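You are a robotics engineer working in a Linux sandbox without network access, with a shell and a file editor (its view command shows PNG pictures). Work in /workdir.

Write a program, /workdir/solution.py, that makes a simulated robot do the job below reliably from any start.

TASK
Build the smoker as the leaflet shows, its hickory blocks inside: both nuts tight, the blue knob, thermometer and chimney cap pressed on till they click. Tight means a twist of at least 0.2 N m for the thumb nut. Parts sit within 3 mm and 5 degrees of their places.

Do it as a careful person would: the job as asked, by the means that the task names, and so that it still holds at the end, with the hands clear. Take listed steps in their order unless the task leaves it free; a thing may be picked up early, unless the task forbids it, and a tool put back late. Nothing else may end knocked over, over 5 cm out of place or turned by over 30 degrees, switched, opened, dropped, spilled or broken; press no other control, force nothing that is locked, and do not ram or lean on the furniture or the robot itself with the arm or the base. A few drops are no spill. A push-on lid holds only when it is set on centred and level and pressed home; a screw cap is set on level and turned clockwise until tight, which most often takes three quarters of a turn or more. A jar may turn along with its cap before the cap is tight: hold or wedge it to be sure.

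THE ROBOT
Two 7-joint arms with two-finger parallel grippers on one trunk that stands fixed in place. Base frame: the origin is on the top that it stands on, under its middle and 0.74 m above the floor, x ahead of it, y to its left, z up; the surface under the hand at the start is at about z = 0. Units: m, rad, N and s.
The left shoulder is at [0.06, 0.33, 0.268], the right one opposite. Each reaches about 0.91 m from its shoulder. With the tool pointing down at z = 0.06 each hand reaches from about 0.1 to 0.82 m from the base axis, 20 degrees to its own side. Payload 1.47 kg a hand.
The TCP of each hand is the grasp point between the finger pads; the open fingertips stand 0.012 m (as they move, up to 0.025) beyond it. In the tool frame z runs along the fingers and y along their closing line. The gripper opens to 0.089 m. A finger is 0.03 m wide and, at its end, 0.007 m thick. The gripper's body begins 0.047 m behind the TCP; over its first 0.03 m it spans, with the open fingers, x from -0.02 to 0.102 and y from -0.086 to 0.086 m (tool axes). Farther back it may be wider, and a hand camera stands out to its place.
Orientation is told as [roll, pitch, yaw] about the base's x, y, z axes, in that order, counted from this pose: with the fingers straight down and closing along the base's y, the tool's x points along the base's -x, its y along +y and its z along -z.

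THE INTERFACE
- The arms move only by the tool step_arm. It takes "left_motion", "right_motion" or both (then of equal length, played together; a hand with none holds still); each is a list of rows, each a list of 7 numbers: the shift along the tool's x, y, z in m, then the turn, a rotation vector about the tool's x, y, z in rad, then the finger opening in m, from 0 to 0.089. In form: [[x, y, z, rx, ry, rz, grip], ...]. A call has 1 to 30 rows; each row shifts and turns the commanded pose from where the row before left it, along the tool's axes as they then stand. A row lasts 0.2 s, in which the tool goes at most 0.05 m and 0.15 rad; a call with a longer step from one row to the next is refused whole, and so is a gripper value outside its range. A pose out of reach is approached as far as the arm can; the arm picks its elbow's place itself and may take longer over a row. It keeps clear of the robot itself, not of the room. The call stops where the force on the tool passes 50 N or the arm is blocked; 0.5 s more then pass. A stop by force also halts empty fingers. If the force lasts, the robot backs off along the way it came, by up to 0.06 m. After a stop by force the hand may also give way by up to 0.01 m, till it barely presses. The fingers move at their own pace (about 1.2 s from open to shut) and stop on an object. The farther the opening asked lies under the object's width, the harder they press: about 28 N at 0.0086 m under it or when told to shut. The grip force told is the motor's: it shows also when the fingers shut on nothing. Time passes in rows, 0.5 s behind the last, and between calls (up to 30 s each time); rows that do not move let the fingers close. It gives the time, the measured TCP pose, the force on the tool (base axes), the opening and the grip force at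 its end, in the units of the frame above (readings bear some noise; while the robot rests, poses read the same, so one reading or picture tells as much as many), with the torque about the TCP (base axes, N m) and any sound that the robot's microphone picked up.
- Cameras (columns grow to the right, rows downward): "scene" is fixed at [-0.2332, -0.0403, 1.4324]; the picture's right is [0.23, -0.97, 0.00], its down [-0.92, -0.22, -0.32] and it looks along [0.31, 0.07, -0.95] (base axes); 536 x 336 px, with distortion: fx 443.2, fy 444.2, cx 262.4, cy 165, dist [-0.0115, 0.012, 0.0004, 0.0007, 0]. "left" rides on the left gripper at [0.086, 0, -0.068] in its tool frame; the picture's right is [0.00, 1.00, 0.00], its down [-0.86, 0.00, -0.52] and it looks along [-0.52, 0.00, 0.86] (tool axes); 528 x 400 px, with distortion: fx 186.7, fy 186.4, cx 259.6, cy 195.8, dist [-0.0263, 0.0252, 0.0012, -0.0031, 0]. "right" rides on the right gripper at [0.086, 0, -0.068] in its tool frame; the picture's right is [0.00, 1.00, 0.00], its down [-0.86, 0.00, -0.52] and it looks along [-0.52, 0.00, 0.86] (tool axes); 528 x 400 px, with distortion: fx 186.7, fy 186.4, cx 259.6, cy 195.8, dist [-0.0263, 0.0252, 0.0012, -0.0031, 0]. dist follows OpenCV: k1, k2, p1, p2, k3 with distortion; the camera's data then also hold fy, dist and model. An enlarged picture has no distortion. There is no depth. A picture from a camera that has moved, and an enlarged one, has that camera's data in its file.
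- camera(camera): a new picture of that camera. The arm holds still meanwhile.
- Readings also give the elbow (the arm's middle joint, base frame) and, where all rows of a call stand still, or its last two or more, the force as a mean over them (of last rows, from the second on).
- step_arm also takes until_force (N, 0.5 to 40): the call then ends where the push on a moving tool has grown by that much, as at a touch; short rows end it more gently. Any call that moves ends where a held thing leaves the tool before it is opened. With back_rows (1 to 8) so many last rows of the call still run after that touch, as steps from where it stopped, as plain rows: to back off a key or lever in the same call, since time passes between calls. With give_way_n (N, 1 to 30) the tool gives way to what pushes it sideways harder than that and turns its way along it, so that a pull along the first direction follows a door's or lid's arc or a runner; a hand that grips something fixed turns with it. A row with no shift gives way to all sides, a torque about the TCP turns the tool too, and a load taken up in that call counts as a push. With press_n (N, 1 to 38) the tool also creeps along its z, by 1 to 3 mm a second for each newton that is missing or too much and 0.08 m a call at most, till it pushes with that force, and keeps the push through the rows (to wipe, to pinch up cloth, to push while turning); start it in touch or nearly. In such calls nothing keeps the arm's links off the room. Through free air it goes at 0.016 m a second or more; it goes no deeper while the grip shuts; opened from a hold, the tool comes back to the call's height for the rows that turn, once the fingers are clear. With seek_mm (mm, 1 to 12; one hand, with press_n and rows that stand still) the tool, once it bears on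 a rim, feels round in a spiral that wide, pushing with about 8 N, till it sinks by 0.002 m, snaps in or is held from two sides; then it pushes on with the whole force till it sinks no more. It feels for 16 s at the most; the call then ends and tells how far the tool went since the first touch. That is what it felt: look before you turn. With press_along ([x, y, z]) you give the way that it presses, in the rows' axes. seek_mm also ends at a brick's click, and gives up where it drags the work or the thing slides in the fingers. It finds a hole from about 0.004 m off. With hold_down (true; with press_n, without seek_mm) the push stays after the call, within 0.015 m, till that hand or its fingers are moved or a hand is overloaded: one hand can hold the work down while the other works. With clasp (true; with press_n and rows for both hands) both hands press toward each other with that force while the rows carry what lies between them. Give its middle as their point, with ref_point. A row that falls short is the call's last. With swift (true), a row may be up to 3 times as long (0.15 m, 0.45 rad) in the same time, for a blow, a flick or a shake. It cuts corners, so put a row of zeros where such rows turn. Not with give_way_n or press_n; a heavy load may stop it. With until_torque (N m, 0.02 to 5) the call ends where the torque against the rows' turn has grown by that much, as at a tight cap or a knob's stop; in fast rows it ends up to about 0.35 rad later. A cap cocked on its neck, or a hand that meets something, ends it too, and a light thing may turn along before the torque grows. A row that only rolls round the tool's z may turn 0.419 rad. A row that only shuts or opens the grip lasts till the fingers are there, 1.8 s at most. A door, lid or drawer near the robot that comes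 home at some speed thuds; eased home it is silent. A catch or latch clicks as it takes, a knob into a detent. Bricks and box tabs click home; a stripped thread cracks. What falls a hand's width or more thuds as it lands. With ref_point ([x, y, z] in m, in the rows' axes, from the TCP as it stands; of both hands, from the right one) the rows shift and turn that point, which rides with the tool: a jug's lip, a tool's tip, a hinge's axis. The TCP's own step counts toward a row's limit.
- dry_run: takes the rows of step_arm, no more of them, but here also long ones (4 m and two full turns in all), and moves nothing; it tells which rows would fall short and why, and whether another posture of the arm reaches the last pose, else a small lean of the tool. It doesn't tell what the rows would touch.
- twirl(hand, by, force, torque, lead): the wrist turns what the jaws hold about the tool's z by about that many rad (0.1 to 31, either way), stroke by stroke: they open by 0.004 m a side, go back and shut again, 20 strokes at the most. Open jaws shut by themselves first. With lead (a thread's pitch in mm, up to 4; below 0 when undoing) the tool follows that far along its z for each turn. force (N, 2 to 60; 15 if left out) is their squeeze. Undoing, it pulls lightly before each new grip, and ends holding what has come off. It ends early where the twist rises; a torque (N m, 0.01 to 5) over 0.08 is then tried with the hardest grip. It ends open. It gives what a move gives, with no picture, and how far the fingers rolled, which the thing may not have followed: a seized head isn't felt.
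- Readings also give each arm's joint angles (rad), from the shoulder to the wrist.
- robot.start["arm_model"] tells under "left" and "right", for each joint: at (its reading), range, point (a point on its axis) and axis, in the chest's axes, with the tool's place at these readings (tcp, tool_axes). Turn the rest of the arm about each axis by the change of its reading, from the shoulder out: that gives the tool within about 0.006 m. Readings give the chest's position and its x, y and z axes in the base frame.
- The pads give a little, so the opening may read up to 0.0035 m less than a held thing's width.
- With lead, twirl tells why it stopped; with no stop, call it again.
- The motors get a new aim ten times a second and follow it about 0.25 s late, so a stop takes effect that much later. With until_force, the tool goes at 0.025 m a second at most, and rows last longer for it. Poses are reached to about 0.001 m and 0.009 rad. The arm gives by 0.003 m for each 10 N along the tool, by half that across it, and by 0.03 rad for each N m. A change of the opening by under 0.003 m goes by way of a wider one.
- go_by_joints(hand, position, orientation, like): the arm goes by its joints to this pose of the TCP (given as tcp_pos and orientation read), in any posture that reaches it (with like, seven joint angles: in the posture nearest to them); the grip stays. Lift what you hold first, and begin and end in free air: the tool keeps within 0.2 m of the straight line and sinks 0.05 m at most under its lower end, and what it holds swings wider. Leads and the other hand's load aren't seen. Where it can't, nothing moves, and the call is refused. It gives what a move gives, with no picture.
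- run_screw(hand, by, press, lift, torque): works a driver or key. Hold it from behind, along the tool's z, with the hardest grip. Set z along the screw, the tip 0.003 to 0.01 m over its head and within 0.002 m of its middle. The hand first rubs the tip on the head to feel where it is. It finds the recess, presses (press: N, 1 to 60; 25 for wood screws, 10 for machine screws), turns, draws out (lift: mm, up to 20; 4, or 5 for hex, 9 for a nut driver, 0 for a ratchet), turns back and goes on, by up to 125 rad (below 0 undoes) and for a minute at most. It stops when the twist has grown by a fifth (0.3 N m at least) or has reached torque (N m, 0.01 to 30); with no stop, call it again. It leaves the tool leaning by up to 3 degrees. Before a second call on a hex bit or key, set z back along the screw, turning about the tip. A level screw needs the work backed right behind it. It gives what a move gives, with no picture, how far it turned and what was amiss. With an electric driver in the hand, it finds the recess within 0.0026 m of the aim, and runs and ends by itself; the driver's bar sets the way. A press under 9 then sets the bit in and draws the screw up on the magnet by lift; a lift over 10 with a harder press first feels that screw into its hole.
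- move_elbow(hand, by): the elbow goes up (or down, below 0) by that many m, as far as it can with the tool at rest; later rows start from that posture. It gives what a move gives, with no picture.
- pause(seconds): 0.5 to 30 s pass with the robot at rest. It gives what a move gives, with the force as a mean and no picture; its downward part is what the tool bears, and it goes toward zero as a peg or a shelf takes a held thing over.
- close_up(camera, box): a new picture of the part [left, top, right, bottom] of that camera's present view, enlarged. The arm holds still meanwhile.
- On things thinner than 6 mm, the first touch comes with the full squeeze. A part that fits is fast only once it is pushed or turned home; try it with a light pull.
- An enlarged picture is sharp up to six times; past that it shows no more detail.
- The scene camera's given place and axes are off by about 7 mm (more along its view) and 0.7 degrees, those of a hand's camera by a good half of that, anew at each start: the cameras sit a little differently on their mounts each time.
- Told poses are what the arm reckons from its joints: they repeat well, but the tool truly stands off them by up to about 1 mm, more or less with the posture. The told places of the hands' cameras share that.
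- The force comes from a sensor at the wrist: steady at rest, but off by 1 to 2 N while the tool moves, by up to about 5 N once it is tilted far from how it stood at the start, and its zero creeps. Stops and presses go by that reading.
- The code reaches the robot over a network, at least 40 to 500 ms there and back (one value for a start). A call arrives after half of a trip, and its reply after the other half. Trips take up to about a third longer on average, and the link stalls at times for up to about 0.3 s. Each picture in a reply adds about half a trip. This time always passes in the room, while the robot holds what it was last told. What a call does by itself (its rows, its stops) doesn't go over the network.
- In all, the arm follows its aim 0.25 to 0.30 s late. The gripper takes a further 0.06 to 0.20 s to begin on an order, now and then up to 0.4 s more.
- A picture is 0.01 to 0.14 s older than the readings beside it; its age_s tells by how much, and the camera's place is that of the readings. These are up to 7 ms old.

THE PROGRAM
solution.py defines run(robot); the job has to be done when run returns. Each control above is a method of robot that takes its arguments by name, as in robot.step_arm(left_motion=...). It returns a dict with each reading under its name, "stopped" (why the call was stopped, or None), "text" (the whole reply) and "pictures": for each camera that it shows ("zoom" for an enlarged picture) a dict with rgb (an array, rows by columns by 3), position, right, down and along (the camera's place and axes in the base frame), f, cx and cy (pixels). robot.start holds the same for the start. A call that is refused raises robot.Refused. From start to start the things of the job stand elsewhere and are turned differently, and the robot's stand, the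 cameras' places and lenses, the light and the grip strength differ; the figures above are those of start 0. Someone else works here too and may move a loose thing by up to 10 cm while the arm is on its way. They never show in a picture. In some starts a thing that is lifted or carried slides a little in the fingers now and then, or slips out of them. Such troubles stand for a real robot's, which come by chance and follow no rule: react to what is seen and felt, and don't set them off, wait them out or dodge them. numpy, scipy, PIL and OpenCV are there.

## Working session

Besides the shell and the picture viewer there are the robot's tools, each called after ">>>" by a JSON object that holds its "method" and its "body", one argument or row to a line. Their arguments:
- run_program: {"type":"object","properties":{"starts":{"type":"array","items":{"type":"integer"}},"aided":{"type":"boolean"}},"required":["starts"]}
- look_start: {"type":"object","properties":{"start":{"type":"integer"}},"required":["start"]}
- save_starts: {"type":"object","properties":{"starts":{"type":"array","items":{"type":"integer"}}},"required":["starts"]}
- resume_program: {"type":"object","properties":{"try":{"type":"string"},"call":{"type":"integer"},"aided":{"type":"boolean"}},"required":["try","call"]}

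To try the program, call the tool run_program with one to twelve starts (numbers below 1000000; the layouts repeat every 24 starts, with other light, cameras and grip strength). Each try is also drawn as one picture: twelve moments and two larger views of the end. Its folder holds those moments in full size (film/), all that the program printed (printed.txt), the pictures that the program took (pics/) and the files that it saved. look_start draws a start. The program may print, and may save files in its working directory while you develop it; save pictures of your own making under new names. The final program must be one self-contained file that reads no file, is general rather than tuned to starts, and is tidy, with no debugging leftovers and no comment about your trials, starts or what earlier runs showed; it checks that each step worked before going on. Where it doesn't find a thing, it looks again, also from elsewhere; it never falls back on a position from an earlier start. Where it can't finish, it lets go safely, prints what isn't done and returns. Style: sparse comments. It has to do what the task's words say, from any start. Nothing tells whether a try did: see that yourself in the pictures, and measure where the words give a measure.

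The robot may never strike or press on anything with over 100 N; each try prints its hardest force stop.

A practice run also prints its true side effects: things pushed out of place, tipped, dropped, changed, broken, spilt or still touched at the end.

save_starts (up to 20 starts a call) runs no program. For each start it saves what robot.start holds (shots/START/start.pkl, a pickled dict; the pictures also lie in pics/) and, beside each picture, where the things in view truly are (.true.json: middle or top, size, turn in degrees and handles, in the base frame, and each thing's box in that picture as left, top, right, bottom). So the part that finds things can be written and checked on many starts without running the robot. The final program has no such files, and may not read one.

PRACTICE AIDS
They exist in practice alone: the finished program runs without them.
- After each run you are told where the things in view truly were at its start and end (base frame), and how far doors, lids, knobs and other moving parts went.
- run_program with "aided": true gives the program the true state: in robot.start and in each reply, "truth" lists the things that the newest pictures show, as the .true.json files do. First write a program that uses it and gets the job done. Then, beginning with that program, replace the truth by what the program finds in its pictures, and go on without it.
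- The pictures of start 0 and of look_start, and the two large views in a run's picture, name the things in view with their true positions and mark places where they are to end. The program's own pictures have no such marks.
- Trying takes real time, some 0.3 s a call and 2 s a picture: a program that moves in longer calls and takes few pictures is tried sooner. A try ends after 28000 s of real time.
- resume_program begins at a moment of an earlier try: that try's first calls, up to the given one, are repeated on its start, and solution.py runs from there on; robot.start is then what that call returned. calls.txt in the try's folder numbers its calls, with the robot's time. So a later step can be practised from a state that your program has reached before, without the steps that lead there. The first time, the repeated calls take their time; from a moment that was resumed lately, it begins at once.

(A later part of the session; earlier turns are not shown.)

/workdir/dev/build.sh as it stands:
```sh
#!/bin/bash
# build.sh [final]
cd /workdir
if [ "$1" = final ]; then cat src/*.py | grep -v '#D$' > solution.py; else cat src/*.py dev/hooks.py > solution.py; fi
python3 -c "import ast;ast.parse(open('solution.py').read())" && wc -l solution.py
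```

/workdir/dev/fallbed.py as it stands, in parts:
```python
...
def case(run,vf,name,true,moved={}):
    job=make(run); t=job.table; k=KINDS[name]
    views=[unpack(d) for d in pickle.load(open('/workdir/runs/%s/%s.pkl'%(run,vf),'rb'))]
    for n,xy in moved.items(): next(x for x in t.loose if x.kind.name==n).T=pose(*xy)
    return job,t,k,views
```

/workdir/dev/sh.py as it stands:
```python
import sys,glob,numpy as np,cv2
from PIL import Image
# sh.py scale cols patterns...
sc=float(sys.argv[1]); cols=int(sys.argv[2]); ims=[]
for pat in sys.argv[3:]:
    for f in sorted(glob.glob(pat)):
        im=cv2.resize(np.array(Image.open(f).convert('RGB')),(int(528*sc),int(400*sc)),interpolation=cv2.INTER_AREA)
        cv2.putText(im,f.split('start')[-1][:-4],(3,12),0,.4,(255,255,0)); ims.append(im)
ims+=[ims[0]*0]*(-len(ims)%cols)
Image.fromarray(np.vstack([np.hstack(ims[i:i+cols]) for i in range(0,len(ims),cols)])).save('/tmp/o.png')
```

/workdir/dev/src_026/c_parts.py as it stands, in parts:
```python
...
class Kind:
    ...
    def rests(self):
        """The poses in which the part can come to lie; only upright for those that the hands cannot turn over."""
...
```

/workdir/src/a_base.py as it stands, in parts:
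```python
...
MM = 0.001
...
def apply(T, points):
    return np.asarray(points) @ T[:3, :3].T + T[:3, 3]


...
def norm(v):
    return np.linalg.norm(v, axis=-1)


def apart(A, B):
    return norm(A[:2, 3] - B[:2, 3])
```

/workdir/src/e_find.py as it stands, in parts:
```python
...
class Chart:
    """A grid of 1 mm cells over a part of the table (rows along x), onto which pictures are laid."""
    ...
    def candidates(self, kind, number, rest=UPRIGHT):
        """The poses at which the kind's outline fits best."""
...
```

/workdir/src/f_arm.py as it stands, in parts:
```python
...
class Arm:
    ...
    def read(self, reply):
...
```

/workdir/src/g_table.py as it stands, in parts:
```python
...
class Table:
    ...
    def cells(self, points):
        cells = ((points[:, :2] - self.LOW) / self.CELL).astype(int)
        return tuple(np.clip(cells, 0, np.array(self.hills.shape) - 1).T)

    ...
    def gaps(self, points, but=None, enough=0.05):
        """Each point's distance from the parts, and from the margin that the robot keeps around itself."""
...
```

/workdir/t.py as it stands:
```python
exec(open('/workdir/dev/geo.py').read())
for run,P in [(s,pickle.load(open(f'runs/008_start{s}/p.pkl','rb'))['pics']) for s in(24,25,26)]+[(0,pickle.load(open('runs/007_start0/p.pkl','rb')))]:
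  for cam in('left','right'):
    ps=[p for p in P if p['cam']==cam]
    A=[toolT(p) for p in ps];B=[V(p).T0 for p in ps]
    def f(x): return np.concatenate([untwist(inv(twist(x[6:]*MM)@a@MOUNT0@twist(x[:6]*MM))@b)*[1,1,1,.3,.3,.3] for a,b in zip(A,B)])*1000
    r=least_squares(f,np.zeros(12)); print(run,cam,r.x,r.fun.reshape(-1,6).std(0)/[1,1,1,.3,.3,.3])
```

```bash
cd /workdir && sed -n 1,330p src/h_job.py
```

```text
# ---------------------------------------------------------------- the job

# Camera stations: x, y towards the arm's own side, and the lean that turns the view forward.
NEAR_STATIONS = [(0.5, 0.08, 0.26), (0.22, 0.08, 0), (0.38, 0.04, 0), (0.38, 0.24, 0), (0.5, 0.27, 0.26),
                 (0.5, 0.45, 0.26), (0.36, 0.45, 0)]
FAR_STATIONS = [(0.18, 0.62, 0), (0.36, 0.7, 0), (0.48, 0.8, 0.26), (0.5, 0.63, 0.26)]
TABLE_BOUNDS = np.array([[-0.07, -0.9], [0.7, 0.9]])
KIT_SPREAD = 0.55
FREE_SPREAD = 0.85
TALLEST = 0.08
TIGHT = 0.3
PITCH = 1.25


class Job:
    def __init__(self, robot):
        self.robot = robot
        self.arms = [Arm(robot, "right"), Arm(robot, "left")]
        self.table = Table(self.arms)

    def able_arms(self):
        return [arm for arm in self.arms if arm.calibrated] or self.arms

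    # ---- moving about

    def way_up(self, arm, T, level):
        """The pose at this level that the tool reaches from T: straight up, or aslant if that has more room."""
        def hindrance(top):
            line, q = np.linspace(T, top, 4 + int(rise / 0.02))[1:], chain.solve(top)
            leeway = -1 if q is None else min(chain.off_other_arm(q) / 3, *map(chain.off_pillars, line))
            gap = self.table.gaps(np.vstack([apply(on, points) for on in line]), arm.load, 0.03).min()
            return max(1 - leeway / 0.012, 0) ** 2 + (1 - gap / 0.03) ** 3 + 5 * (gap < MM)

        chain, points, rise = arm.chain, arm.bulk()[::3], max(level - T[2, 3], 0)
        away = T[:2, 3] - np.copysign(chain.shoulder[:2], [1, T[1, 3]])
        options = [(hindrance(raised(T, rise)) - 0.5, raised(T, rise))]
        if options[0][0] > 0:
            aslant = backed(T, rise / max(-T[2, 2], 0.4)), pose(*0.4 * rise * away / norm(away), rise) @ T
            options += [(hindrance(top), top) for top in aslant]
        return cheapest(options)[1]

    def crowding(self, arm, q, points):
        """From 0, where the arm has all the room it needs in this posture, to 1 and more where it has none."""
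        chain, T = arm.chain, arm.chain.forward(q)[0]
        points = np.vstack([apply(T, points), chain.underside(q)])
        room = min(self.table.gaps(points, arm.load, 0.03).min(), 0.03 + self.table.over_hills(points).min() / 2,
                   0.015 + chain.off_pillars(T), 0.012 + chain.off_other_arm(q) / 3)
        return (1 - room / 0.03) ** 3

    def route(self, arm, goal):
        """The lowest way over everything: poses to go through by the joints, and the postures on the way."""
        chain, points = arm.chain, arm.bulk()[::3]
        best, lowest = (np.inf, None, None), max(min(arm.aim[2, 3], goal[2, 3]), TALLEST + points[:, 2].max())
        for level in np.arange(min(lowest, 0.38), 0.39, 0.025):
            a, b = (self.way_up(arm, T, level) for T in (arm.aim, goal))
            poses = [a, chain.eased(a), chain.eased(b), b]
            postures = [chain.solve(T) for T in poses]
            if level <= arm.aim[2, 3] or (postures[0] is None and best[1] is None):
                postures[0] = arm.q
            for chosen in ((0, 3), (0, 1, 3), (0, 2, 3), (0, 1, 2, 3)):
                stops = [postures[k] for k in chosen]
                if any(q is None for q in stops):
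                    continue
                path = np.vstack([np.linspace(p, q, 3 + int(norm(q - p) / 0.2)) for p, q in zip(stops, stops[1:])])
                crowding = sum(self.crowding(arm, q, points) for q in path)
                best = cheapest([best, (crowding + level + 0.07 * len(chosen), [poses[k] for k in chosen], path)])
                if crowding < 0.07:
                    break
            if best[0] < level + 0.165:
                break
        if best[1] is None:
            raise Trouble("a pose is out of reach")
        log_route(self, arm, best, points)  #D
        return best[1:]

    def make_way(self, idle, bones):
        def room(q):
            return norm(idle.chain.bones(q)[:, None] - bones).min()

        if room(idle.q) > 0.22:
            return
        limit = max([0.5] + [idle.outward * thing.T[1, 3] + FREE_SPREAD for thing in self.table.smoker[:1]])
        rests = []
        for bearing in np.radians([0, 18, 36, 54, 72, 90]):
            for radius in (0.4, 0.35, 0.48):
                T = pose(*idle.chain.shoulder[:2], 0.32, idle.outward * bearing) @ pose(radius, yaw=PI) @ DOWN
                camera = apply(T, MOUNT[:3, 3])
                if camera[0] < 0.56 and idle.outward * camera[1] < limit:
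                    rests.append((min(room(idle.chain.solve(T)), 0.27) - 0.01 * bearing, T))
        for gain, T in sorted(rests, key=lambda rest: -rest[0])[:3]:
            log("make way", idle.side, room(idle.q), gain, T[:3, 3])  #D
            if gain <= room(idle.q) or self.reaches(idle, T, ask=False):
                return

    def travel(self, arm, goal, ask=True):
        arm.setbacks.append(goal)
        poses, path = self.route(arm, goal)
        if poses[0][2, 3] > arm.aim[2, 3] + MM:
            self.rise(arm, poses[0])
        if ask:
            self.make_way(self.arms[arm is self.arms[0]], np.vstack([arm.chain.bones(q) for q in path[1:]]))
        for T in poses[1:]:
            self.went(arm, arm.hop(T))
        if goal[2, 3] < arm.aim[2, 3] - MM:
            self.went(arm, arm.glide(goal))
        arm.setbacks.pop()

    def rise(self, arm, T, pace=0.025):
        self.went(arm, arm.glide(T, pace) or arm.stopped == SHORT and arm.T[2, 3] > T[2, 3] - 0.02)

    def reaches(self, arm, goal, ask=True):
        try:
            self.travel(arm, goal, ask)
        except Trouble:
            log("not reached", arm.side, goal[:3, 3], arm.stopped)  #D
            return False
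        return True

    def went(self, arm, arrived=True):
        if arm.load and not arm.holds():
            raise Trouble(f"the {arm.load.kind.name} slipped out of the fingers")
        if not arrived:
            arm.setbacks.append(arm.T)
            raise Trouble(f"the {arm.side} arm was stopped: {arm.stopped}")

    def over(self, arm, goal):
        """The tool's pose with the load over its goal, and both clear of everything."""
        T, points = raised(goal @ inv(arm.hold), 0.025), arm.bulk()
        for _ in range(30):
            if self.table.gaps(apply(T, points), arm.load, 0.02).min() >= 0.02:
                break
            T = raised(T, 5 * MM)
        return T

    # ---- finding the parts

    def glance(self, arm, stations, height=0.38):
        views = []
        for x, y, lean in stations:
            T = pose(x, y * arm.outward, height, PI) @ twist([0, 0, 0, 0, lean, 0]) @ DOWN @ pose(*-MOUNT[:3, 3])
            if arm.chain.off_pillars(T) > 0.01 and self.reaches(arm, T):
                views.append(arm.view([108, 0, 412, 230], self.table.fixtures))
        return views

    def by_the_kit(self, arm, stations):
        middle = [thing.T[1, 3] for thing in self.table.smoker[:1]]
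        return [s for s in stations if any(abs(s[1] * arm.outward - y) < KIT_SPREAD for y in middle)]

    def search(self, views, kinds, bounds=TABLE_BOUNDS):
        chart = Chart(views, *bounds)
        sightings = [sighting for kind in kinds for sighting in chart.sightings(kind)]
        self.table.map_out(views)
        self.table.enter(sightings)
        self.table.map_out([])
        log_search(self, sightings)  #D

    def calibrate(self, arm, survey):
        """Finds how the arm's camera truly sits, from pictures of a large part taken all round."""
        shoulder = arm.chain.shoulder[:2]
        for thing in sorted(self.table.smoker + self.table.loose, key=lambda thing: (
                abs(norm(thing.T[:2, 3] - shoulder) - 0.4) + 0.1 * (thing.kind is not FIREBOX))):
            bearing = np.arctan2(*(thing.T[:2, 3] - shoulder)[::-1])
            views, points = [], apply(thing.T, thing.shape.points)
            for turn, aside, z in ((-2.3, 0.06, 0.22), (-0.8, -0.03, 0.13), (0.8, 0.06, 0.22), (2.3, -0.03, 0.13)):
                if self.reaches(arm, pose(*thing.T[:2, 3], z, bearing + turn + PI) @ pose(0, aside) @ DOWN):
                    views.append(arm.view_of(points, self.table.fixtures, 15 * MM))
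            if len(views) < 3:
                continue
            distant = [view for view in survey if view.shows(points).mean() > 0.8]
            correction, T, borne = max(
                (calibrate(thing.shape, T, views + distant, inv(MOUNT) @ pose(z=z * MM) @ MOUNT)
                 for T in both_ways(thing.kind, thing.T) for z in range(-12, 13, 4)),
                key=lambda trial: trial[2][:len(views)].sum())
            log("calibration", arm.side, thing.kind.name, untwist(correction) / MM, untwist(T) / MM, borne[:len(views)])  #D
            if borne[:len(views)].mean() > 0.52 and borne[:len(views)].min() > 0.42:
                arm.correct_camera(correction)
                thing.T = arm.shift @ T
                for view in survey:
                    view.T = arm.shift @ view.T @ correction
                return

    def explore(self):
        views = {}
        for arm in self.arms:
            views[arm] = self.glance(arm, NEAR_STATIONS)
            arm.wood = wood_tone(views[arm])
            for view in views[arm]:
                view.wood = arm.wood
        self.search(sum(views.values(), []), [FIREBOX, BODY, LID, DRIP_PAN, WOOD_PAN])
        for arm in self.arms:
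            views[arm] += self.glance(arm, self.by_the_kit(arm, FAR_STATIONS))
            self.calibrate(arm, views[arm])
        self.table.loose, self.table.smoker = [], []
        self.search(sum(views.values(), []), KIT)
        log_explored(self, sum(views.values(), []))  #D
        for aside in (0.06, -0.05):
            if self.table.missing():
                self.search_anew(aside)
        if not self.table.smoker:
            raise Trouble("no firebox was found")

    def search_anew(self, aside, fallen=None):
        views = []
        for arm in self.arms:
            stations = [(x - aside / 2, y - abs(aside), lean) for x, y, lean in NEAR_STATIONS] + FAR_STATIONS
            views += self.glance(arm, self.by_the_kit(arm, stations) or stations[:3], 0.35)
        log_views(views)  #D
        self.search(views, [kind for kind in KIT if kind is not fallen])
        if fallen:
            self.search_fallen(fallen, views, TABLE_BOUNDS)

    def views_around(self, T):
        """Pictures of the table around a place, first by the arm that is better placed."""
        x, y = T[:2, 3]
        for arm in sorted(self.arms, key=lambda arm: abs(norm(T[:2, 3] - arm.chain.shoulder[:2]) - 0.3)):
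            stations = [(min(x + dx, 0.5), (y + dy) * arm.outward, 0.26 * (x + dx > 0.5))
                        for dx, dy in ((0.14, -0.07), (0.04, 0), (0.14, 0.07))]
            views = self.glance(arm, self.by_the_kit(arm, stations), 0.35)
            log_views(views)  #D
            yield views

    def search_near(self, thing, fell):
        """Looks for a loose part around the place where it was last."""
        kinds = {other.kind for other in [thing, *self.table.loose] if apart(other.T, thing.T) < 0.25}
        bounds = np.clip(thing.T[:2, 3] + [[-0.25], [0.25]], *TABLE_BOUNDS)
        for views in self.views_around(thing.T):
            self.search(views, [kind for kind in KIT if kind in kinds and not (fell and kind is thing.kind)], bounds)
            if thing.kind not in self.table.missing() or self.search_fallen(thing.kind, views, bounds):
                return

    def search_fallen(self, kind, views, bounds):
        guesses = self.table.fallen(kind, views, *bounds)
        for _ in range(3):
            near = [guess for guess in guesses if norm(guess.middle() - guesses[0].middle()) < 0.025]
            if near and self.look_closely(near[0], [guess.T for guess in near[:8]], views):
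                self.table.loose.append(near[0])
                return True
            guesses = [guess for guess in guesses if guess not in near]
        return False

    def look_closely(self, thing, guesses, distant=()):
        """Tries these poses of a part against pictures from three sides; tells whether one of them holds."""
        kind, shape, thing.T, views = thing.kind, thing.shape, guesses[0], []
        arm, stations = viewpoints(self.table, self.able_arms(), thing)
        points, blinds = apply(thing.T, shape.points), self.table.fixtures + self.table.solids(thing)
        for _ in range(5):
            if stations and len(views) < 3 and self.reaches(arm, stations[0]):
                views.append(arm.view_of(points, blinds, 15 * MM))
            stations = [T for T in stations if apart(T @ MOUNT, stations[0] @ MOUNT) > 0.11]
        views, about = views or distant, pose(*thing.middle())
        guesses = guesses + [about @ pose(yaw=PI) @ inv(about) @ T for T in guesses if abs(T[2, 2]) < 0.5]
        fits = [settle(shape, slide(shape, T, views, 7 * MM, 0.2), views, ASKEW, blurs=blurs)
                for T in guesses for blurs in (BLURS, (4, 2, *BLURS))]
        T = max(fits, key=lambda T: evidence(shape, T, views) * (1 if tilt_of(T) < 0.6 else 0.9))
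        on_table = abs(T[2, 3]) + tilt_of(T) * kind.radius < 3 * MM
        log_close(thing, fits, T, views)  #D
        thing.T = levelled(T, 0) if on_table else T
        return support(shape, T, views) - 0.3 * off_hue(kind, T, views) > 0.45

    def search_smoker(self):
        """Looks for the whole smoker around the place where it was last."""
        top = [part for part in self.table.smoker if part.kind in (FIREBOX, BODY, LID)][-1]
        whole = self.table.whole(top)
        for views in self.views_around(top.T):
            found = Chart(views, top.T[:2, 3] - 0.25, top.T[:2, 3] + 0.25, top.T[2, 3]).candidates(top.kind, 4)
            found = [T @ pose(yaw=PI * (T[:2, 0] @ top.T[:2, 0] < 0)) for _, T in found]
            found = [settle(whole, slide(whole, T, views, 5 * MM, 0.03), views, LYING) for T in found]
            T = max(found, key=lambda T: support(whole, T, views))
            log("smoker search", untwist(inv(top.T) @ T) / MM, support(whole, T, views), support(top.shape, T, views))  #D
            if support(top.shape, T, views) > 0.42:
                return self.table.move_smoker(T @ inv(top.T))

    def measure(self, arm, thing, reach):
        """The part's pose in a new picture, and how well the picture bears it out."""
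        shape, others = thing.shape, self.table.solids(thing)
        views = [arm.view_of(apply(thing.T, shape.points), self.table.fixtures + others, reach + 4 * MM)]
        T = settle(shape, slide(shape, thing.T, views, reach, 0.05), views, LYING, blurs=BLURS)
        log_fit("measure", thing, T, views)  #D
        return T, support(shape, T, views), views

    def measure_smoker(self, arm, base, earlier=()):
        """Finds the smoker as a whole, and then this part of it, in a new picture and in earlier ones that agree."""
        firebox = self.table.smoker[0]
        whole = self.table.whole(firebox)
        blinds = self.table.fixtures + [(thing.shape, thing.T) for thing in self.table.loose]
        view = arm.view_of(apply(base.T, base.shape.points), blinds, max(0.085 - base.kind.radius, 0.01))
        fits = []
        for views, reach in (([*earlier, view], 0), ([view], 25 * MM)):
            T = slide(whole, firebox.T, views, reach, 0.15) if reach else firebox.T
            move = settle(whole, slide(whole, T, views, 8 * MM, 0.05), views, LYING, blurs=(1, 0.5)) @ inv(firebox.T)
            others = [(part.shape, move @ part.T) for part in self.table.smoker if part is not base]
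            T = slide(base.shape, move @ base.T, views, 3.5 * MM, 0.015, others)
            T = settle(base.shape, T, views, LYING, others, (0.5, 0.25, 0.15))
            fits.append((support(base.shape, T, [view], others) - 2 * reach, T, move))
            if fits[0][0] > 0.55:
                break
        borne, T, move = max(fits, key=lambda fit: fit[0])
        log_fit("smoker", base, T, views, borne, untwist(T)[[0, 1, 5]] / MM)  #D
        if borne < 0.4:
            raise SmokerMoved("the smoker is not where it was")
        self.table.move_smoker(move)
        base.T = T
        return view

    def inspect(self, carry, base):
        """Looks at the smoker with the empty hand, for a large part will hide much of it."""
        arm, tool = carry.arm, at_height(carry.target @ carry.tool, base.T[2, 3] + base.shape.top() + 0.11)
        centred = pose(*base.T[:2, 3], tool[2, 3], yaw_of(tool @ DOWN)) @ pose(0.025) @ DOWN
        self.travel(arm, tool if arm.chain.solve(raised(centred, 0.02)) is None else centred)
        arm.fingers(WIDEST)
        return self.measure_smoker(arm, base)

    def measure_load(self, arm):
        """Finds how the part sits in the fingers, and later whether it has slid or swung in them."""
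        thing, shape = arm.load, arm.load.shape
        points = apply(arm.load_pose(), shape.points)
        views = [arm.view_of(np.vstack([points, points - [0, 0, 8 * MM]]), self.table.solids(thing))]
        thing.T = T = arm.load_pose()
        if sum(len(traces.points) for traces in trace(views, shape, T, MM)) < 20:
            return
        if arm.evidence is None:
            across = np.vstack([np.c_[MM * arm.T[:3, :2].T, np.zeros((2, 3))], LYING[2] / 2])
            T = fit = settle(shape, T, views, across, blurs=BLURS)
            arm.evidence = evidence(shape, T, views)
        else:
            fit = slipped(thing, arm.T @ pose(z=0.012), views)
            slid, still = evidence(shape, fit, views), evidence(shape, T, views)
            moved = norm(apply(fit, shape.points) - apply(T, shape.points)).max()
```

```bash
cd /workdir && sed -n 330,600p src/h_job.py; cat dev/fallbed.py; cat /tmp/t.py
```

```text
            moved = norm(apply(fit, shape.points) - apply(T, shape.points)).max()
            if moved > 2.2 * MM and slid > max(still / 0.6, 0.4 * arm.evidence):
                log("SLID", untwist(inv(T) @ fit) / MM, arm.evidence, still, slid)  #D
                T = fit
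        log_fit("load", thing, fit, views, "y", (inv(arm.T) @ T)[1, 3] / MM)  #D
        if support(shape, fit, views) < (0.33 if thing.kind.large else 0.5):
            raise Trouble(f"the {thing.kind.name} does not sit right in the fingers")
        thing.T, arm.hold = T, inv(arm.T) @ T

    # ---- handling the parts

    def pick(self, carry, thing):
        arm, thing.T = carry.arm, carry.source
        arm.setbacks.append(thing.T @ carry.tool)
        if not self.reaches(arm, backed(thing.T @ carry.tool, 0.07)):
            raise OutOfReach(f"the {arm.side} hand did not get to the {thing.kind.name}")
        arm.fingers(carry.widen(self.table, thing, thing.T))
        T, borne, views = self.measure(arm, thing, 8 * MM)
        turned = (inv(T) @ right_way_round(thing.kind, T, views))[0, 0] < 0
        if turned or borne - 0.1 * min(off_colour(thing.kind, T, views), 3) < 0.42:
            raise Trouble(f"the {thing.kind.name} is not where it was")
        thing.T = carry.source = T
        near, tool = backed(T @ carry.tool, 0.045), T @ carry.tool
        if not arm.can_glide(near, tool):
            raise OutOfReach(f"the {arm.side} hand cannot take the {thing.kind.name} this way")
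        self.went(arm, arm.glide(near))
        self.went(arm, arm.glide(tool, until_force=8))
        arm.fingers(0)
        log("gripped", arm.width / MM, arm.force)  #D
        if not arm.holds():
            raise Trouble(f"the fingers missed the {thing.kind.name}")
        arm.load, arm.hold, arm.evidence = thing, inv(arm.T) @ T, None
        self.measure_load(arm)
        arm.setbacks.pop()
        self.rise(arm, self.way_up(arm, arm.aim, arm.aim[2, 3] + 0.03), 0.015)
        drop_hook(self, arm)  #D

    def hover(self, arm, goal):
        """Brings the load over its goal so that the camera sees both."""
        back = 0.04 * (arm.load.kind is LID)
        self.travel(arm, self.over(arm, goal) @ pose(-1.5 * back, 0, -back))
        self.measure_load(arm)

    def lower(self, arm, goal, force=5, beyond=5 * MM, pace=2.5 * MM):
        """Lowers the load till it bears; gives its height over the goal."""
        arm.glide(raised(goal @ inv(arm.hold), -beyond), pace, until_force=force)
        log("touch", force, untwist(inv(goal) @ arm.load_pose()) / MM, arm.force, said(arm))  #D
        self.went(arm)
        return arm.load_pose()[2, 3] - goal[2, 3]

    def insert(self, arm, goal, step):
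        """Lowers the load into its seat, feeling for the way in if it bears on a rim; tells whether it is in."""
        seat, last = goal, np.inf
        for _ in range(3):
            if self.lower(arm, goal) > step.caught or step.kind.large:
                self.measure_load(arm)
            T = arm.load_pose()
            if "snap" in arm.heard or step.holds(T, seat):
                return True
            if T[2, 3] > last - 1.5 * MM or tilt_of(T) * step.kind.radius > 5 * MM or apart(T, goal) > 2.5 * MM:
                break
            last = T[2, 3]
            if step.kind.large:
                arm.jiggle()
            else:
                arm.seek()
            log("seek", untwist(inv(goal) @ arm.load_pose()) / MM, arm.force, said(arm))  #D
            self.went(arm)
            goal = at_height(arm.aim @ arm.hold, goal[2, 3])
        return False

    def click(self, arm, goal):
        for force in (8, 16, 26):
            if "snap" not in arm.heard:
                self.lower(arm, at_height(arm.aim @ arm.hold, goal[2, 3]), force, (3 + force / 3) * MM, 5 * MM)
        arm.glide(at_height(arm.aim, (goal @ inv(arm.hold))[2, 3]))
        return "snap" in arm.heard

    def tighten(self, arm):
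        """Runs the nut down its stud and tells whether it is tight; one that jams or spins is turned off again."""
        centred = levelled(arm.load_pose(), arm.load_pose()[2, 3]) @ arm.carry.tool @ pose(0, -arm.hold[1, 3])
        if norm(untwist(inv(centred) @ arm.T) * [1, 1, 0.5, 0.04, 0.04, 0]) > 1.5 * MM:
            log("recentre", untwist(inv(centred) @ arm.T) / MM)  #D
            arm.fingers(arm.carry.opening)
            arm.glide(centred)
        for rounds in range(1, 6):
            arm.twirl(15, torque=TIGHT, lead=PITCH)
            log("twirl", arm.T[:3, 3] / MM, arm.force, said(arm))  #D
            if "torque asked for" in arm.text:
                break
        if 1 < rounds < 5:
            return True
        for _ in range(min(rounds, 3)):
            arm.twirl(-15, lead=-PITCH)
        arm.fingers(0)
        self.went(arm)
        return False

    def fasten(self, arm, goal, step):
        if step.fastening == "click":
            return self.click(arm, goal)
        return step.fastening != "thread" or self.tighten(arm)

    def release(self, arm):
        thing, arm.load = arm.load, None
        thing.T = arm.load_pose()
        arm.fingers(arm.carry.widen(self.table, thing, thing.T))
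        arm.glide(raised(arm.aim, 0.07))

    def fit(self, carry, thing, base, step):
        """Takes the part, seats it, and makes it fast or looks whether it lies right."""
        arm, place = carry.arm, inv(base.T) @ carry.target
        earlier = [self.inspect(carry, base)] if thing.kind.large else []
        self.pick(carry, thing)
        arm.setbacks.append(carry.target @ carry.tool)
        for attempt in range(3):
            self.hover(arm, base.T @ place)
            self.measure_smoker(arm, base, earlier if attempt < 2 else [])
            if attempt == 0: base.T = base.T @ pose(*OPT.get('off', (0, 0)))  #D
            goal, arm.heard = base.T @ place, ""
            above = self.over(arm, goal)
            if norm(untwist(inv(above) @ goal @ carry.tool)[3:]) > 0.35:
                break
            self.went(arm, arm.glide(above))
            drop_hook(self, arm, True)  #D
            if self.insert(arm, goal, step) and self.fasten(arm, goal, step):
                self.release(arm)
                if step.fastening:
                    return
                thing.T = levelled(thing.T, goal[2, 3])
                T, borne, _ = self.measure(arm, thing, 3 * MM)
                if borne > 0.5 and apart(T, thing.T) < 3.5 * MM:
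                    return
                raise Trouble(f"the {thing.kind.name} may not lie right")
            self.went(arm, arm.glide(at_height(arm.aim, above[2, 3]), pace=0.01))
        raise Trouble(f"the {thing.kind.name} does not go into its place")

    def relay(self, carry, thing):
        arm, goal = carry.arm, carry.target
        self.pick(carry, thing)
        self.hover(arm, goal)
        self.went(arm, arm.glide(self.over(arm, goal)))
        self.went(arm, self.lower(arm, goal) < 7 * MM)
        self.release(arm)
        thing.T = goal

    def unload(self, arm):
        """Frees the hand; what it still holds goes back to where it was taken."""
        if arm.load and arm.holds():
            tool = arm.carry.source @ arm.carry.tool
            if apart(tool, arm.aim) > 3 * MM and not self.reaches(arm, raised(tool, 0.06)):
                tool = at_height(arm.aim, tool[2, 3])
            if arm.holds():
                arm.glide(tool, until_force=5)
        if arm.load:
            arm.load.T, arm.load = arm.load_pose(), None
        arm.fingers(max(arm.carry.opening, min(arm.width + 5 * MM, WIDEST)))
        if self.table.gaps(apply(arm.T, arm.bulk())).min() < 0.02:
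            arm.glide(backed(arm.aim, 0.05))

    def recover(self, thing, seat, step, fell):
        """Finds a part again; tells whether it lies in its seat and needs no more."""
        self.table.loose.remove(thing)
        last = thing.T
        if fell and apart(last, seat) < 0.03:
            if self.look_closely(thing, [levelled(last, seat[2, 3] + rise * MM) for rise in (0, 6, 12, 20)]):
                self.table.loose.append(thing)
                return step.holds(thing.T, seat) and not step.fastening
        self.search_near(Thing(thing.kind, last), fell)
        return False

    def next_part(self, kind, base):
        for aside in (0.03, -0.05, 0.06):
            if not any(thing.kind is kind for thing in self.table.loose):
                self.search_anew(aside, kind)
        things = [thing for thing in self.table.loose if thing.kind is kind]
        if not things:
            raise Trouble(f"no {kind.name} was found")
        return min(things, key=lambda thing: apart(thing.T, base.T) - thing.tipped())

    def attempt(self, thing, base, step):
        """Moves the part on, to its seat if that can be done; tells whether it is fitted."""
        carry, direct = plan(self.table, self.able_arms(), thing, base.T @ step.seat, step.fastening == "thread")
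        if not carry:
            print(f"no hand can get at the {thing.kind.name} as it seems to lie")
            return self.recover(thing, base.T @ step.seat, step, True)
        log_plan(self, thing, carry, direct)  #D
        arm, fell = carry.arm, thing.tipped()
        arm.carry, arm.hold = carry, None
        try:
            if direct:
                self.fit(carry, thing, base, step)
                return True
            self.relay(carry, thing)
            if not fell:
                return False
        except OutOfReach as trouble:
            print(trouble)
            log("TROUBLE", trouble, said(arm), arm.T[:3, 3] / MM)  #D
            return False
        except Trouble as trouble:
            print(trouble)
            log("TROUBLE", trouble, said(arm), arm.T[:3, 3] / MM)  #D
            fell = fell or arm.hold is not None or len(arm.setbacks) > 1
            self.unload(arm)
            if isinstance(trouble, SmokerMoved):
                self.search_smoker()
        return self.recover(thing, base.T @ step.seat, step, fell)

    def mount(self, step):
        base = next(thing for thing in self.table.smoker if thing.kind is step.base)
        for arm in self.arms:
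            arm.setbacks.clear()
        for _ in range(14):
            thing = self.next_part(step.kind, base)
            if self.attempt(thing, base, step):
                thing.T = base.T @ step.seat
                self.table.loose.remove(thing)
                self.table.smoker.append(thing)
                return
        raise Trouble(f"the {step.kind.name} could not be fitted")

    def withdraw(self):
        for arm in self.arms:
            if arm.load:
                self.unload(arm)
            if arm.aim[2, 3] < 0.3:
                arm.glide(at_height(arm.aim, 0.3))


def run(robot):
    job = Job(robot)
    job = start_hook(job)  #D
    try:
        job.explore()
        for step in STEPS[len(job.table.smoker) - 1:]:
            step_hook(job)  #D
            job.mount(step)
        print("The smoker is built.")
        log("BUILT")  #D
    except (Trouble, robot.Refused) as trouble:
        left = STEPS[max(len(job.table.smoker) - 1, 0):]
        print(f"Stopped: {trouble}. Not fitted: {', '.join(step.kind.name for step in left)}.")
        log("GAVE UP", trouble)  #D
    job.withdraw()
__name__='x'
exec(open('/workdir/dev/planbed.py').read())
def case(run,vf,name,true,moved={}):
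    job=make(run); t=job.table; k=KINDS[name]
    views=[unpack(d) for d in pickle.load(open('/workdir/runs/%s/%s.pkl'%(run,vf),'rb'))]
    for n,xy in moved.items(): next(x for x in t.loose if x.kind.name==n).T=pose(*xy)
    return job,t,k,views
exec(open('/workdir/dev/fallbed.py').read())
mv={'cap':(0.477,0.237),'thermometer':(0.356,0),'knob':(0.324,-0.058)}
for run,vf,name,true,m in (('029_start100','views048','spacer',(0.387,0.114),{**mv,'bar':(0.24,-0.15,0,2.087)}),('029_start100','views052','spacer',(0.387,0.114),{**mv,'bar':(0.24,-0.15,0,2.087)}),('029_start100','views034','nut',(0.465,-0.109),mv),('029_start87','views004','pipe',(0.366,0.102),{})):
    job,t,k,views=case(run,vf,name,true,m); true=np.array(true)
    t.loose.remove(min((x for x in t.loose if x.kind is k),key=lambda x:apart(x.T,t.smoker[0].T))); t0=time.time()
    print(name,true); t.fallen(k,views,true-0.25,true+0.25); print(time.time()-t0)
for f in sorted(glob.glob('/workdir/runs/02[2-9]*/close*.pkl')):
    d=pickle.load(open(f,'rb')); views=[unpack(v) for v in d['views']]; k=KINDS[d['kind']]; T=d['T']
    if '102' in f and int(f.split('close')[1][:3])>100: continue
    print(f[14:-4],apply(T,k.middle).round(3).tolist(),round(np.degrees(tilt_of(T))),'sup %.2f'%support(k.shape,T,views),borne_out(k.shape,T,views),'hue %.2f'%off_hue(k,T,views))
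```

```bash
cd /workdir && dev/build.sh && python3 dev/undef.py; cat dev/planbed.py; cd /tmp && rm -f log.txt && timeout 550 python3 /tmp/t.py; cat log.txt
```

```text
1903 solution.py
unused set()
attrs never read {'__getattr__'}
attrs never set {'LOW', 'CELL', 'HIGH'}
long lines []
exec(open('/workdir/dev/env.py').read())
def log(*a): print('     ',*[np.round(x,1) if isinstance(x,np.ndarray) else round(x,2) if isinstance(x,float) else x for x in a])
def make(run):
    first=pickle.load(open('/workdir/runs/%s/first.pkl'%run,'rb')); s=pickle.load(open('/workdir/runs/%s/state00.pkl'%run,'rb'))
    job=Job.__new__(Job); job.arms=[]
    for side in ('right','left'):
        a=Arm.__new__(Arm); a.side=side; a.outward=1 if side=='left' else -1; a.chain=Chain(first['arm_model'][side],pose(z=0.268)); a.setbacks=[]; a.load=None; a.width=0.05; a.calibrated=True
        a.aim=pose(0.46,0.33*a.outward,0.32,PI)@DOWN; a.q=a.chain.solve(a.aim); job.arms.append(a)
    t=job.table=Table(job.arms); t.loose=[Thing(KINDS[n],T) for n,T in s['loose']]; t.smoker=[Thing(KINDS[n],T) for n,T in s['smoker']]
    if 1: t.map_out([unpack(d) for d in pickle.load(open('/workdir/runs/%s/survey.pkl'%run,'rb'))])
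    else: t.hills,t.elbow_room=s['hills'],s['room']
    return job
def go(job,a,T):
    job.route(a,T); a.aim=T; a.q=a.chain.solve(T)
if __name__=='__main__':
  for run in sys.argv[1:]:
    job=make(run); t=job.table; print('==',run,int(run.split('start')[1])%24); t0=time.time()
    for step in STEPS:
        base=next(x for x in t.smoker if x.kind is step.base)
        for k in range(4):
            th=job.next_part(step.kind,base)
            try: c,direct=plan(t,job.arms,th,base.T@step.seat,step.fastening=='thread')
            except Trouble as e: print('  FAIL',e,th.T[:2,3]); break
            a=c.arm; s1,s2=c.strain(t,th,c.source),c.strain(t,th,c.target); pil=a.chain.off_pillars(c.source@c.tool)
            if s1>5 or s2>7 or not direct or c.grip.cost or abs(c.lean)>0.6 or pil<0.008: print('  ',th.kind.name,th.T[:2,3].round(3).tolist(),a.side,'lean',round(np.degrees(c.lean)),'gc',c.grip.cost,'direct' if direct else 'RELAY',round(s1,1),round(s2,1),'pillar',round(pil/MM),'' if direct else (c.target[:2,3]-[0,t.smoker[0].T[1,3]]))
            try:
                a.width=c.grip.width; go(job,a,backed(c.source@c.tool,0.07)); a.load=th; a.hold=inv(c.tool); S=c.source@c.tool; a.aim=job.way_up(a,S,S[2,3]+0.03); a.q=a.chain.solve(a.aim); apart(a.aim,S)>0.001 and print("      aslant",th.kind.name,(a.aim-S)[:2,3]/MM,round(a.chain.off_pillars(a.aim)/MM))
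                go(job,a,job.over(a,c.target)); a.load=None; a.aim=raised(c.target@c.tool,0.07); a.q=a.chain.solve(a.aim) if a.chain.solve(a.aim) is not None else a.q
            except Exception as e: print('  ROUTE',th.kind.name,repr(e)); a.load=None
            th.T=c.target
            if direct: break
        th.T=base.T@step.seat; t.loose.remove(th); t.smoker.append(th)
    print('   %.0f s'%(time.time()-t0),flush=True)
spacer [0.39 0.11]
      fallen 1.03 (332 198 23) 90 | 0.92 (245 200 9) 90 | 0.88 (448 70 13) 90 | 0.87 (440 -19 13) 90 | 0.87 (448 70 13) 90 | 0.86 (413 -18 13) 90
3.3278229236602783
spacer [0.39 0.11]
      fallen 0.92 (443 41 13) 90 | 0.88 (436 10 13) 90 | 0.88 (436 10 13) 90 | 0.86 (410 11 13) 90 | 0.86 (443 40 13) 90 | 0.85 (441 67 13) 90
3.264084815979004
nut [ 0.47 -0.11]
      fallen 1.05 (227 71 13) 90 | 1.00 (242 63 28) 90 | 0.93 (441 69 17) 90 | 0.92 (441 69 17) 90 | 0.90 (441 74 17) 90 | 0.90 (408 33 17) 90
3.6212124824523926
pipe [0.37 0.1 ]
      fallen 1.55 (365 102 28) 0 | 1.14 (428 -131 20) 94 | 1.11 (427 -99 20) 94 | 1.06 (368 335 16) 94 | 0.98 (368 334 18) 94 | 0.98 (371 322 18) 94
6.5309460163116455
022_start67/close004_spacer [-0.093, 0.137, 0.009] 90 sup 0.00 [] hue inf
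022_start67/close005_spacer [0.058, 0.055, 0.01] 90 sup 0.81 [0.83 0.79 0.83] hue 0.00
022_start67/close010_spacer [0.064, 0.063, 0.011] 0 sup 0.80 [0.82 0.85 0.87] hue 0.07
022_start67/close020_spacer [0.325, -0.009, 0.143] 0 sup 0.20 [0.11 0.1  0.09] hue 3.92
022_start67/close022_spacer [0.314, -0.05, 0.133] 0 sup 0.86 [0.83 0.92 0.88] hue 0.17
022_start67/close032_bar [0.324, 0.032, 0.171] 27 sup 0.83 [0.87 0.83 0.8 ] hue 0.04
022_start67/close041_nut [0.113, 0.132, 0.008] 179 sup 0.63 [0.67 0.67 0.64] hue 0.00
022_start67/close044_nut [0.111, 0.139, 0.009] 180 sup 0.59 [0.6  0.63 0.58] hue 0.00
022_start67/close047_nut [0.112, 0.152, 0.005] 179 sup 0.67 [0.68] hue 0.00
022_start67/close050_nut [0.102, 0.153, 0.004] 1 sup 0.65 [0.77 0.71 0.66] hue 0.00
022_start67/close058_nut [0.102, 0.153, 0.008] 179 sup 0.65 [0.72 0.7  0.65] hue 0.00
022_start67/close061_nut [0.102, 0.16, 0.008] 179 sup 0.62 [0.73 0.65 0.71] hue 0.00
022_start67/close064_nut [0.096, 0.155, 0.008] 179 sup 0.60 [0.7  0.65 0.7 ] hue 0.00
022_start67/close067_nut [0.103, 0.153, 0.008] 179 sup 0.60 [0.68 0.66 0.71] hue 0.00
022_start67/close072_nut [0.151, -0.059, 0.014] 90 sup 0.74 [0.75 0.74 0.77] hue 0.00
023_start78/close021_block [0.144, 0.279, 0.012] 1 sup 0.68 [0.69] hue 0.01
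023_start78/close024_block [0.144, 0.279, 0.014] 0 sup 0.00 [] hue inf
023_start78/close025_block [0.25, 0.101, 0.024] 90 sup 0.27 [0.27 0.21 0.31] hue 0.09
023_start78/close026_block [0.134, 0.133, 0.013] 89 sup 0.44 [0.43 0.5  0.52] hue inf
023_start78/close028_block [0.144, 0.279, 0.014] 0 sup 0.00 [] hue inf
023_start78/close029_block [0.134, 0.143, 0.021] 84 sup 0.27 [0.15 0.15 0.45] hue 0.02
023_start78/close030_block [0.252, 0.114, 0.025] 98 sup 0.22 [0.29 0.15 0.22] hue 0.04
023_start78/close034_block [0.144, 0.279, 0.014] 0 sup 0.00 [] hue inf
023_start78/close035_block [0.134, 0.133, 0.013] 0 sup 0.56 [0.55 0.73 0.68] hue 0.04
023_start78/close047_block [0.143, 0.279, 0.013] 2 sup 0.73 [0.73] hue 0.17
023_start78/close052_block [0.143, 0.279, 0.012] 1 sup 0.67 [0.68] hue 0.01
023_start78/close055_block [0.144, 0.279, 0.014] 0 sup 0.00 [] hue inf
023_start78/close056_block [0.252, 0.117, 0.023] 91 sup 0.24 [0.37 0.17 0.14] hue 0.00
023_start78/close057_block [0.237, 0.044, 0.025] 102 sup 0.23 [0.26 0.23 0.14] hue 0.03
023_start78/close059_block [0.144, 0.279, 0.014] 0 sup 0.00 [] hue inf
023_start78/close060_block [0.251, 0.278, 0.026] 6 sup 0.48 [0.43 0.53] hue 0.25
023_start78/close061_block [0.252, 0.115, 0.025] 80 sup 0.25 [0.39 0.15 0.2 ] hue 0.02
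023_start78/close063_block [0.143, 0.279, 0.014] 0 sup 0.00 [] hue inf
023_start78/close064_block [0.385, -0.356, 0.003] 96 sup 0.42 [0.41 0.38 0.63] hue 0.41
023_start78/close065_block [0.454, 0.683, 0.015] 6 sup 0.50 [0.54 0.73 0.31] hue 0.35
023_start78/close067_block [0.143, 0.278, 0.014] 0 sup 0.00 [] hue inf
023_start78/close068_block [0.454, 0.683, 0.015] 6 sup 0.48 [0.55 0.71 0.3 ] hue 0.35
023_start78/close069_block [0.392, -0.029, 0.072] 89 sup 0.47 [0.52 0.54 0.38] hue 2.24
023_start78/close071_block [0.143, 0.279, 0.014] 0 sup 0.00 [] hue inf
023_start78/close072_block [0.447, 0.683, 0.015] 6 sup 0.45 [0.5  0.64 0.22] hue 0.32
023_start78/close073_block [0.451, 0.655, 0.014] 6 sup 0.50 [0.56 0.29 0.65] hue 0.55
023_start89/close098_bar [0.258, -0.295, 0.006] 0 sup 0.81 [0.73 0.87 0.87] hue 0.00
023_start89/close105_bar [0.259, -0.295, 0.007] 0 sup 0.82 [0.74 0.86 0.88] hue 0.00
023_start90/close005_knob [0.116, 0.138, 0.01] 0 sup 0.74 [0.76 0.77 0.71] hue 0.03
023_start90/close020_block [0.19, 0.294, 0.012] 95 sup 0.60 [0.74 0.55 0.58] hue 0.02
023_start90/close025_block [0.429, 0.275, 0.013] 1 sup 0.61 [0.7  0.53 0.66] hue 0.00
023_start90/close085_lid [0.31, 0.424, 0.135] 0 sup 0.62 [0.68 0.71 0.54] hue 0.00
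023_start95/close086_spacer [0.262, 0.139, 0.132] 1 sup 0.71 [0.81 0.74 0.88] hue 0.01
023_start95/close093_bar [0.079, -0.166, 0.006] 1 sup 0.77 [0.82 0.78 0.77] hue 0.00
023_start99/close097_thermometer [0.19, -0.204, 0.01] 1 sup 0.78 [0.77 0.84 0.74] hue 0.00
026_start102/close094_nut [0.092, 0.218, 0.007] 0 sup 0.74 [0.83 0.8  0.8 ] hue 0.00
026_start102/close098_nut [0.092, 0.217, 0.007] 0 sup 0.73 [0.82 0.81 0.8 ] hue 0.00
026_start85/close066_lid [0.249, 0.343, 0.033] 0 sup 0.68 [0.71 0.68 0.65] hue 0.02
026_start87/close062_grate [0.493, 0.187, 0.013] 0 sup 0.73 [0.76 0.74 0.75] hue 0.15
026_start98/close030_block [0.124, -0.187, 0.014] 1 sup 0.68 [0.65 0.72 0.77] hue 0.00
028_start114/close027_block [0.365, -0.057, 0.014] 1 sup 0.57 [0.57 0.49 0.73] hue 0.00
029_start100/close004_pipe [0.531, 0.346, 0.028] 0 sup 0.80 [0.84 0.83 0.82] hue 0.04
029_start100/close008_cap [0.477, 0.237, 0.015] 0 sup 0.87 [0.88 0.89 0.89] hue 0.00
029_start100/close012_thermometer [0.356, -0.0, 0.01] 2 sup 0.82 [0.81 0.81 0.85] hue 0.01
029_start100/close016_knob [0.313, -0.122, 0.011] 179 sup 0.79 [0.8  0.81 0.81] hue 0.02
029_start100/close021_knob [0.328, -0.059, 0.013] 86 sup 0.74 [0.81 0.7  0.82] hue 0.00
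029_start100/close026_knob [0.338, -0.058, 0.013] 86 sup 0.70 [0.68 0.88 0.74] hue 0.00
029_start100/close031_knob [0.324, -0.058, 0.01] 1 sup 0.74 [0.82 0.7  0.75] hue 0.00
029_start100/close035_nut [0.254, 0.081, 0.01] 179 sup 0.47 [0.47 0.46 0.46] hue 0.37
029_start100/close036_nut [0.419, -0.249, 0.013] 93 sup 0.47 [0.42 0.68 0.41] hue 0.16
029_start100/close037_nut [0.478, 0.082, 0.018] 91 sup 0.28 [0.21 0.23 0.4 ] hue 0.45
029_start100/close039_nut [0.421, -0.248, 0.013] 90 sup 0.49 [0.6  0.65 0.38] hue 0.15
029_start100/close040_nut [0.454, -0.243, 0.011] 91 sup 0.48 [0.51 0.88 0.31] hue 0.68
029_start100/close041_nut [0.261, 0.082, 0.007] 172 sup 0.35 [0.24 0.5  0.37] hue inf
029_start100/close045_bar [0.24, -0.15, 0.006] 1 sup 0.81 [0.83 0.87 0.83] hue 0.01
029_start100/close049_spacer [0.214, 0.135, 0.018] 85 sup 0.35 [0.13 0.47 0.34] hue 0.00
029_start100/close050_spacer [0.318, 0.295, 0.022] 7 sup 0.62 [0.65 0.66 0.64] hue inf
029_start100/close051_spacer [0.587, 0.071, 0.013] 92 sup 0.38 [0.44 0.37 0.33] hue 0.00
029_start100/close053_spacer [0.316, 0.295, 0.022] 2 sup 0.65 [0.62 0.74 0.62] hue inf
029_start100/close054_spacer [0.214, 0.136, 0.017] 87 sup 0.33 [0.16 0.4  0.38] hue 0.00
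029_start100/close055_spacer [0.586, 0.071, 0.008] 93 sup 0.45 [0.42 0.45 0.56] hue 0.01
029_start87/close005_pipe [0.366, 0.103, 0.028] 0 sup 0.49 [0.77 0.65 0.7 ] hue 0.07
029_start87/close006_pipe [0.429, -0.129, 0.03] 93 sup 0.45 [0.45 0.49 0.41] hue 0.58
029_start87/close007_pipe [0.428, -0.109, 0.01] 86 sup 0.49 [0.41 0.51 0.6 ] hue 0.39
029_start87/close009_pipe [0.366, 0.102, 0.027] 0 sup 0.50 [0.75 0.7  0.65] hue 0.07
029_start87/close010_pipe [0.336, 0.302, 0.016] 96 sup 0.45 [0.46 0.48 0.46] hue 0.07
029_start87/close011_pipe [0.361, 0.318, 0.012] 89 sup 0.31 [0.3  0.35 0.33] hue 0.17
029_start87/close013_pipe [0.366, 0.102, 0.027] 1 sup 0.49 [0.68 0.58 0.48] hue 0.09
029_start87/close014_pipe [0.321, 0.312, 0.015] 90 sup 0.35 [0.25 0.45 0.55] hue 0.17
029_start87/close015_pipe [0.364, 0.321, 0.015] 92 sup 0.46 [0.4  0.51 0.48] hue 0.17
029_start87/close017_pipe [0.365, 0.102, 0.027] 1 sup 0.48 [0.66 0.65 0.47] hue 0.07
029_start87/close018_pipe [0.329, 0.313, 0.015] 92 sup 0.38 [0.36 0.38 0.44] hue 0.12
029_start87/close019_pipe [0.537, -0.355, 0.076] 92 sup 0.47 [0.37 0.71 0.35] hue 0.33
029_start87/close021_pipe [0.366, 0.102, 0.027] 0 sup 0.50 [0.69 0.69 0.54] hue 0.08
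029_start87/close022_pipe [0.428, -0.077, 0.016] 92 sup 0.48 [0.47 0.48 0.49] hue 0.45
029_start87/close023_pipe [0.426, -0.108, 0.01] 92 sup 0.55 [0.53 0.63 0.59] hue 0.53
029_start87/close027_cap [0.463, -0.333, 0.014] 1 sup 0.61 [0.86 0.7  0.8 ] hue 0.03
029_start87/close031_thermometer [0.519, 0.087, 0.01] 1 sup 0.73 [0.77 0.81 0.8 ] hue 0.00
029_start87/close035_knob [0.454, 0.077, 0.014] 87 sup 0.66 [0.64 0.84 0.67] hue 0.02
029_start87/close039_knob [0.4, 0.084, 0.008] 2 sup 0.54 [0.73 0.68 0.6 ] hue 0.02
029_start87/close043_nut [0.302, 0.037, 0.007] 1 sup 0.57 [0.74 0.81 0.42] hue 0.02
029_start87/close047_bar [0.493, -0.202, 0.004] 1 sup 0.61 [0.61 0.67 0.63] hue 0.07
029_start87/close051_spacer [0.26, 0.081, 0.009] 2 sup 0.47 [0.71 0.71 0.63] hue 0.00cat: log.txt: No such file or directory
```

```bash
cd /workdir && cat > /tmp/t2.py <<'E'
exec(open('/workdir/dev/fallbed.py').read())
mv={'cap':(0.477,0.237),'thermometer':(0.356,0),'knob':(0.324,-0.058)}
for run,vf,name,true,m in (('029_start100','views048','spacer',(0.387,0.114),{**mv,'bar':(0.24,-0.15,0,2.087)}),('029_start100','views034','nut',(0.465,-0.109),mv)):
    job,t,k,views=case(run,vf,name,true,m); true=np.array(true)
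    t.loose.remove(min((x for x in t.loose if x.kind is k),key=lambda x:apart(x.T,t.smoker[0].T)))
    print(name,[(x.kind.name,x.T[:2,3].round(3).tolist()) for x in t.loose+t.smoker if norm(x.T[:2,3]-true)<0.16])
    p=np.array([[*true,0.006]]); print(t.gaps(p)/MM,t.inland[t.cells(p)])
    c=Chart(views,true-0.25,true+0.25)
    for rest in k.rests():
        cs=c.candidates(k,30,rest); print([(round(s,2),(apply(T,k.middle)/MM).round().tolist(),round(t.gaps(apply(T,k.middle)[None]*[1,1,0]+[0,0,0.006])[0]/MM,1)) for s,T in cs if norm(apply(T,k.middle)[:2]-true)<0.03], [round(s,2) for s,T in cs])
E
python3 /tmp/t2.py; python3 dev/sh.py 1 1 runs/029_start100/views048.jpg runs/029_start100/views034.jpg
```

```text
spacer [('cap', [0.477, 0.237]), ('nut', [0.441, 0.141]), ('nut', [0.442, 0.198]), ('drip pan', [0.508, 0.035]), ('wood pan', [0.426, 0.02]), ('thermometer', [0.356, 0.0]), ('firebox', [0.31, 0.125])]
[14.53] [0.19]
[(np.float32(0.3), [383.0, 102.0, 10.0], np.float64(10.5))] [np.float32(0.69), np.float32(0.54), np.float32(0.47), np.float32(0.44), np.float32(0.41), np.float32(0.4), np.float32(0.4), np.float32(0.38), np.float32(0.38), np.float32(0.38), np.float32(0.37), np.float32(0.34), np.float32(0.33), np.float32(0.32), np.float32(0.31), np.float32(0.31), np.float32(0.31), np.float32(0.31), np.float32(0.3), np.float32(0.3), np.float32(0.3), np.float32(0.3), np.float32(0.29), np.float32(0.29), np.float32(0.29), np.float32(0.28), np.float32(0.28), np.float32(0.28), np.float32(0.28), np.float32(0.28)]
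[(np.float32(0.54), [381.0, 98.0, 9.0], np.float64(8.5))] [np.float32(0.74), np.float32(0.66), np.float32(0.66), np.float32(0.65), np.float32(0.63), np.float32(0.63), np.float32(0.62), np.float32(0.62), np.float32(0.6), np.float32(0.6), np.float32(0.6), np.float32(0.6), np.float32(0.6), np.float32(0.58), np.float32(0.57), np.float32(0.57), np.float32(0.57), np.float32(0.57), np.float32(0.56), np.float32(0.56), np.float32(0.56), np.float32(0.56), np.float32(0.55), np.float32(0.55), np.float32(0.55), np.float32(0.55), np.float32(0.54), np.float32(0.54), np.float32(0.54), np.float32(0.53)]
nut [('knob', [0.324, -0.058]), ('drip pan', [0.508, 0.035]), ('body', [0.427, -0.168]), ('wood pan', [0.426, 0.02]), ('thermometer', [0.356, 0.0]), ('block', [0.602, -0.06])]
[1.25] [0.16]
[] [np.float32(0.65), np.float32(0.42), np.float32(0.34), np.float32(0.32), np.float32(0.32), np.float32(0.31), np.float32(0.3), np.float32(0.3), np.float32(0.3), np.float32(0.29), np.float32(0.28), np.float32(0.28), np.float32(0.28), np.float32(0.27), np.float32(0.27), np.float32(0.27), np.float32(0.27), np.float32(0.27), np.float32(0.26), np.float32(0.26), np.float32(0.26), np.float32(0.26), np.float32(0.25), np.float32(0.25), np.float32(0.25), np.float32(0.25), np.float32(0.25), np.float32(0.25), np.float32(0.25), np.float32(0.25)]
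[] [np.float32(0.7), np.float32(0.7), np.float32(0.69), np.float32(0.67), np.float32(0.66), np.float32(0.66), np.float32(0.65), np.float32(0.65), np.float32(0.64), np.float32(0.64), np.float32(0.64), np.float32(0.64), np.float32(0.64), np.float32(0.64), np.float32(0.64), np.float32(0.64), np.float32(0.63), np.float32(0.63), np.float32(0.63), np.float32(0.63), np.float32(0.62), np.float32(0.62), np.float32(0.62), np.float32(0.62), np.float32(0.62), np.float32(0.62), np.float32(0.62), np.float32(0.62), np.float32(0.61), np.float32(0.61)]
[] [np.float32(0.7), np.float32(0.39), np.float32(0.37), np.float32(0.33), np.float32(0.33), np.float32(0.32), np.float32(0.32), np.float32(0.29), np.float32(0.28), np.float32(0.28), np.float32(0.27), np.float32(0.27), np.float32(0.27), np.float32(0.27), np.float32(0.27), np.float32(0.26), np.float32(0.26), np.float32(0.26), np.float32(0.25), np.float32(0.25), np.float32(0.25), np.float32(0.25), np.float32(0.25), np.float32(0.24), np.float32(0.24), np.float32(0.24), np.float32(0.24), np.float32(0.23), np.float32(0.23), np.float32(0.23)]
```

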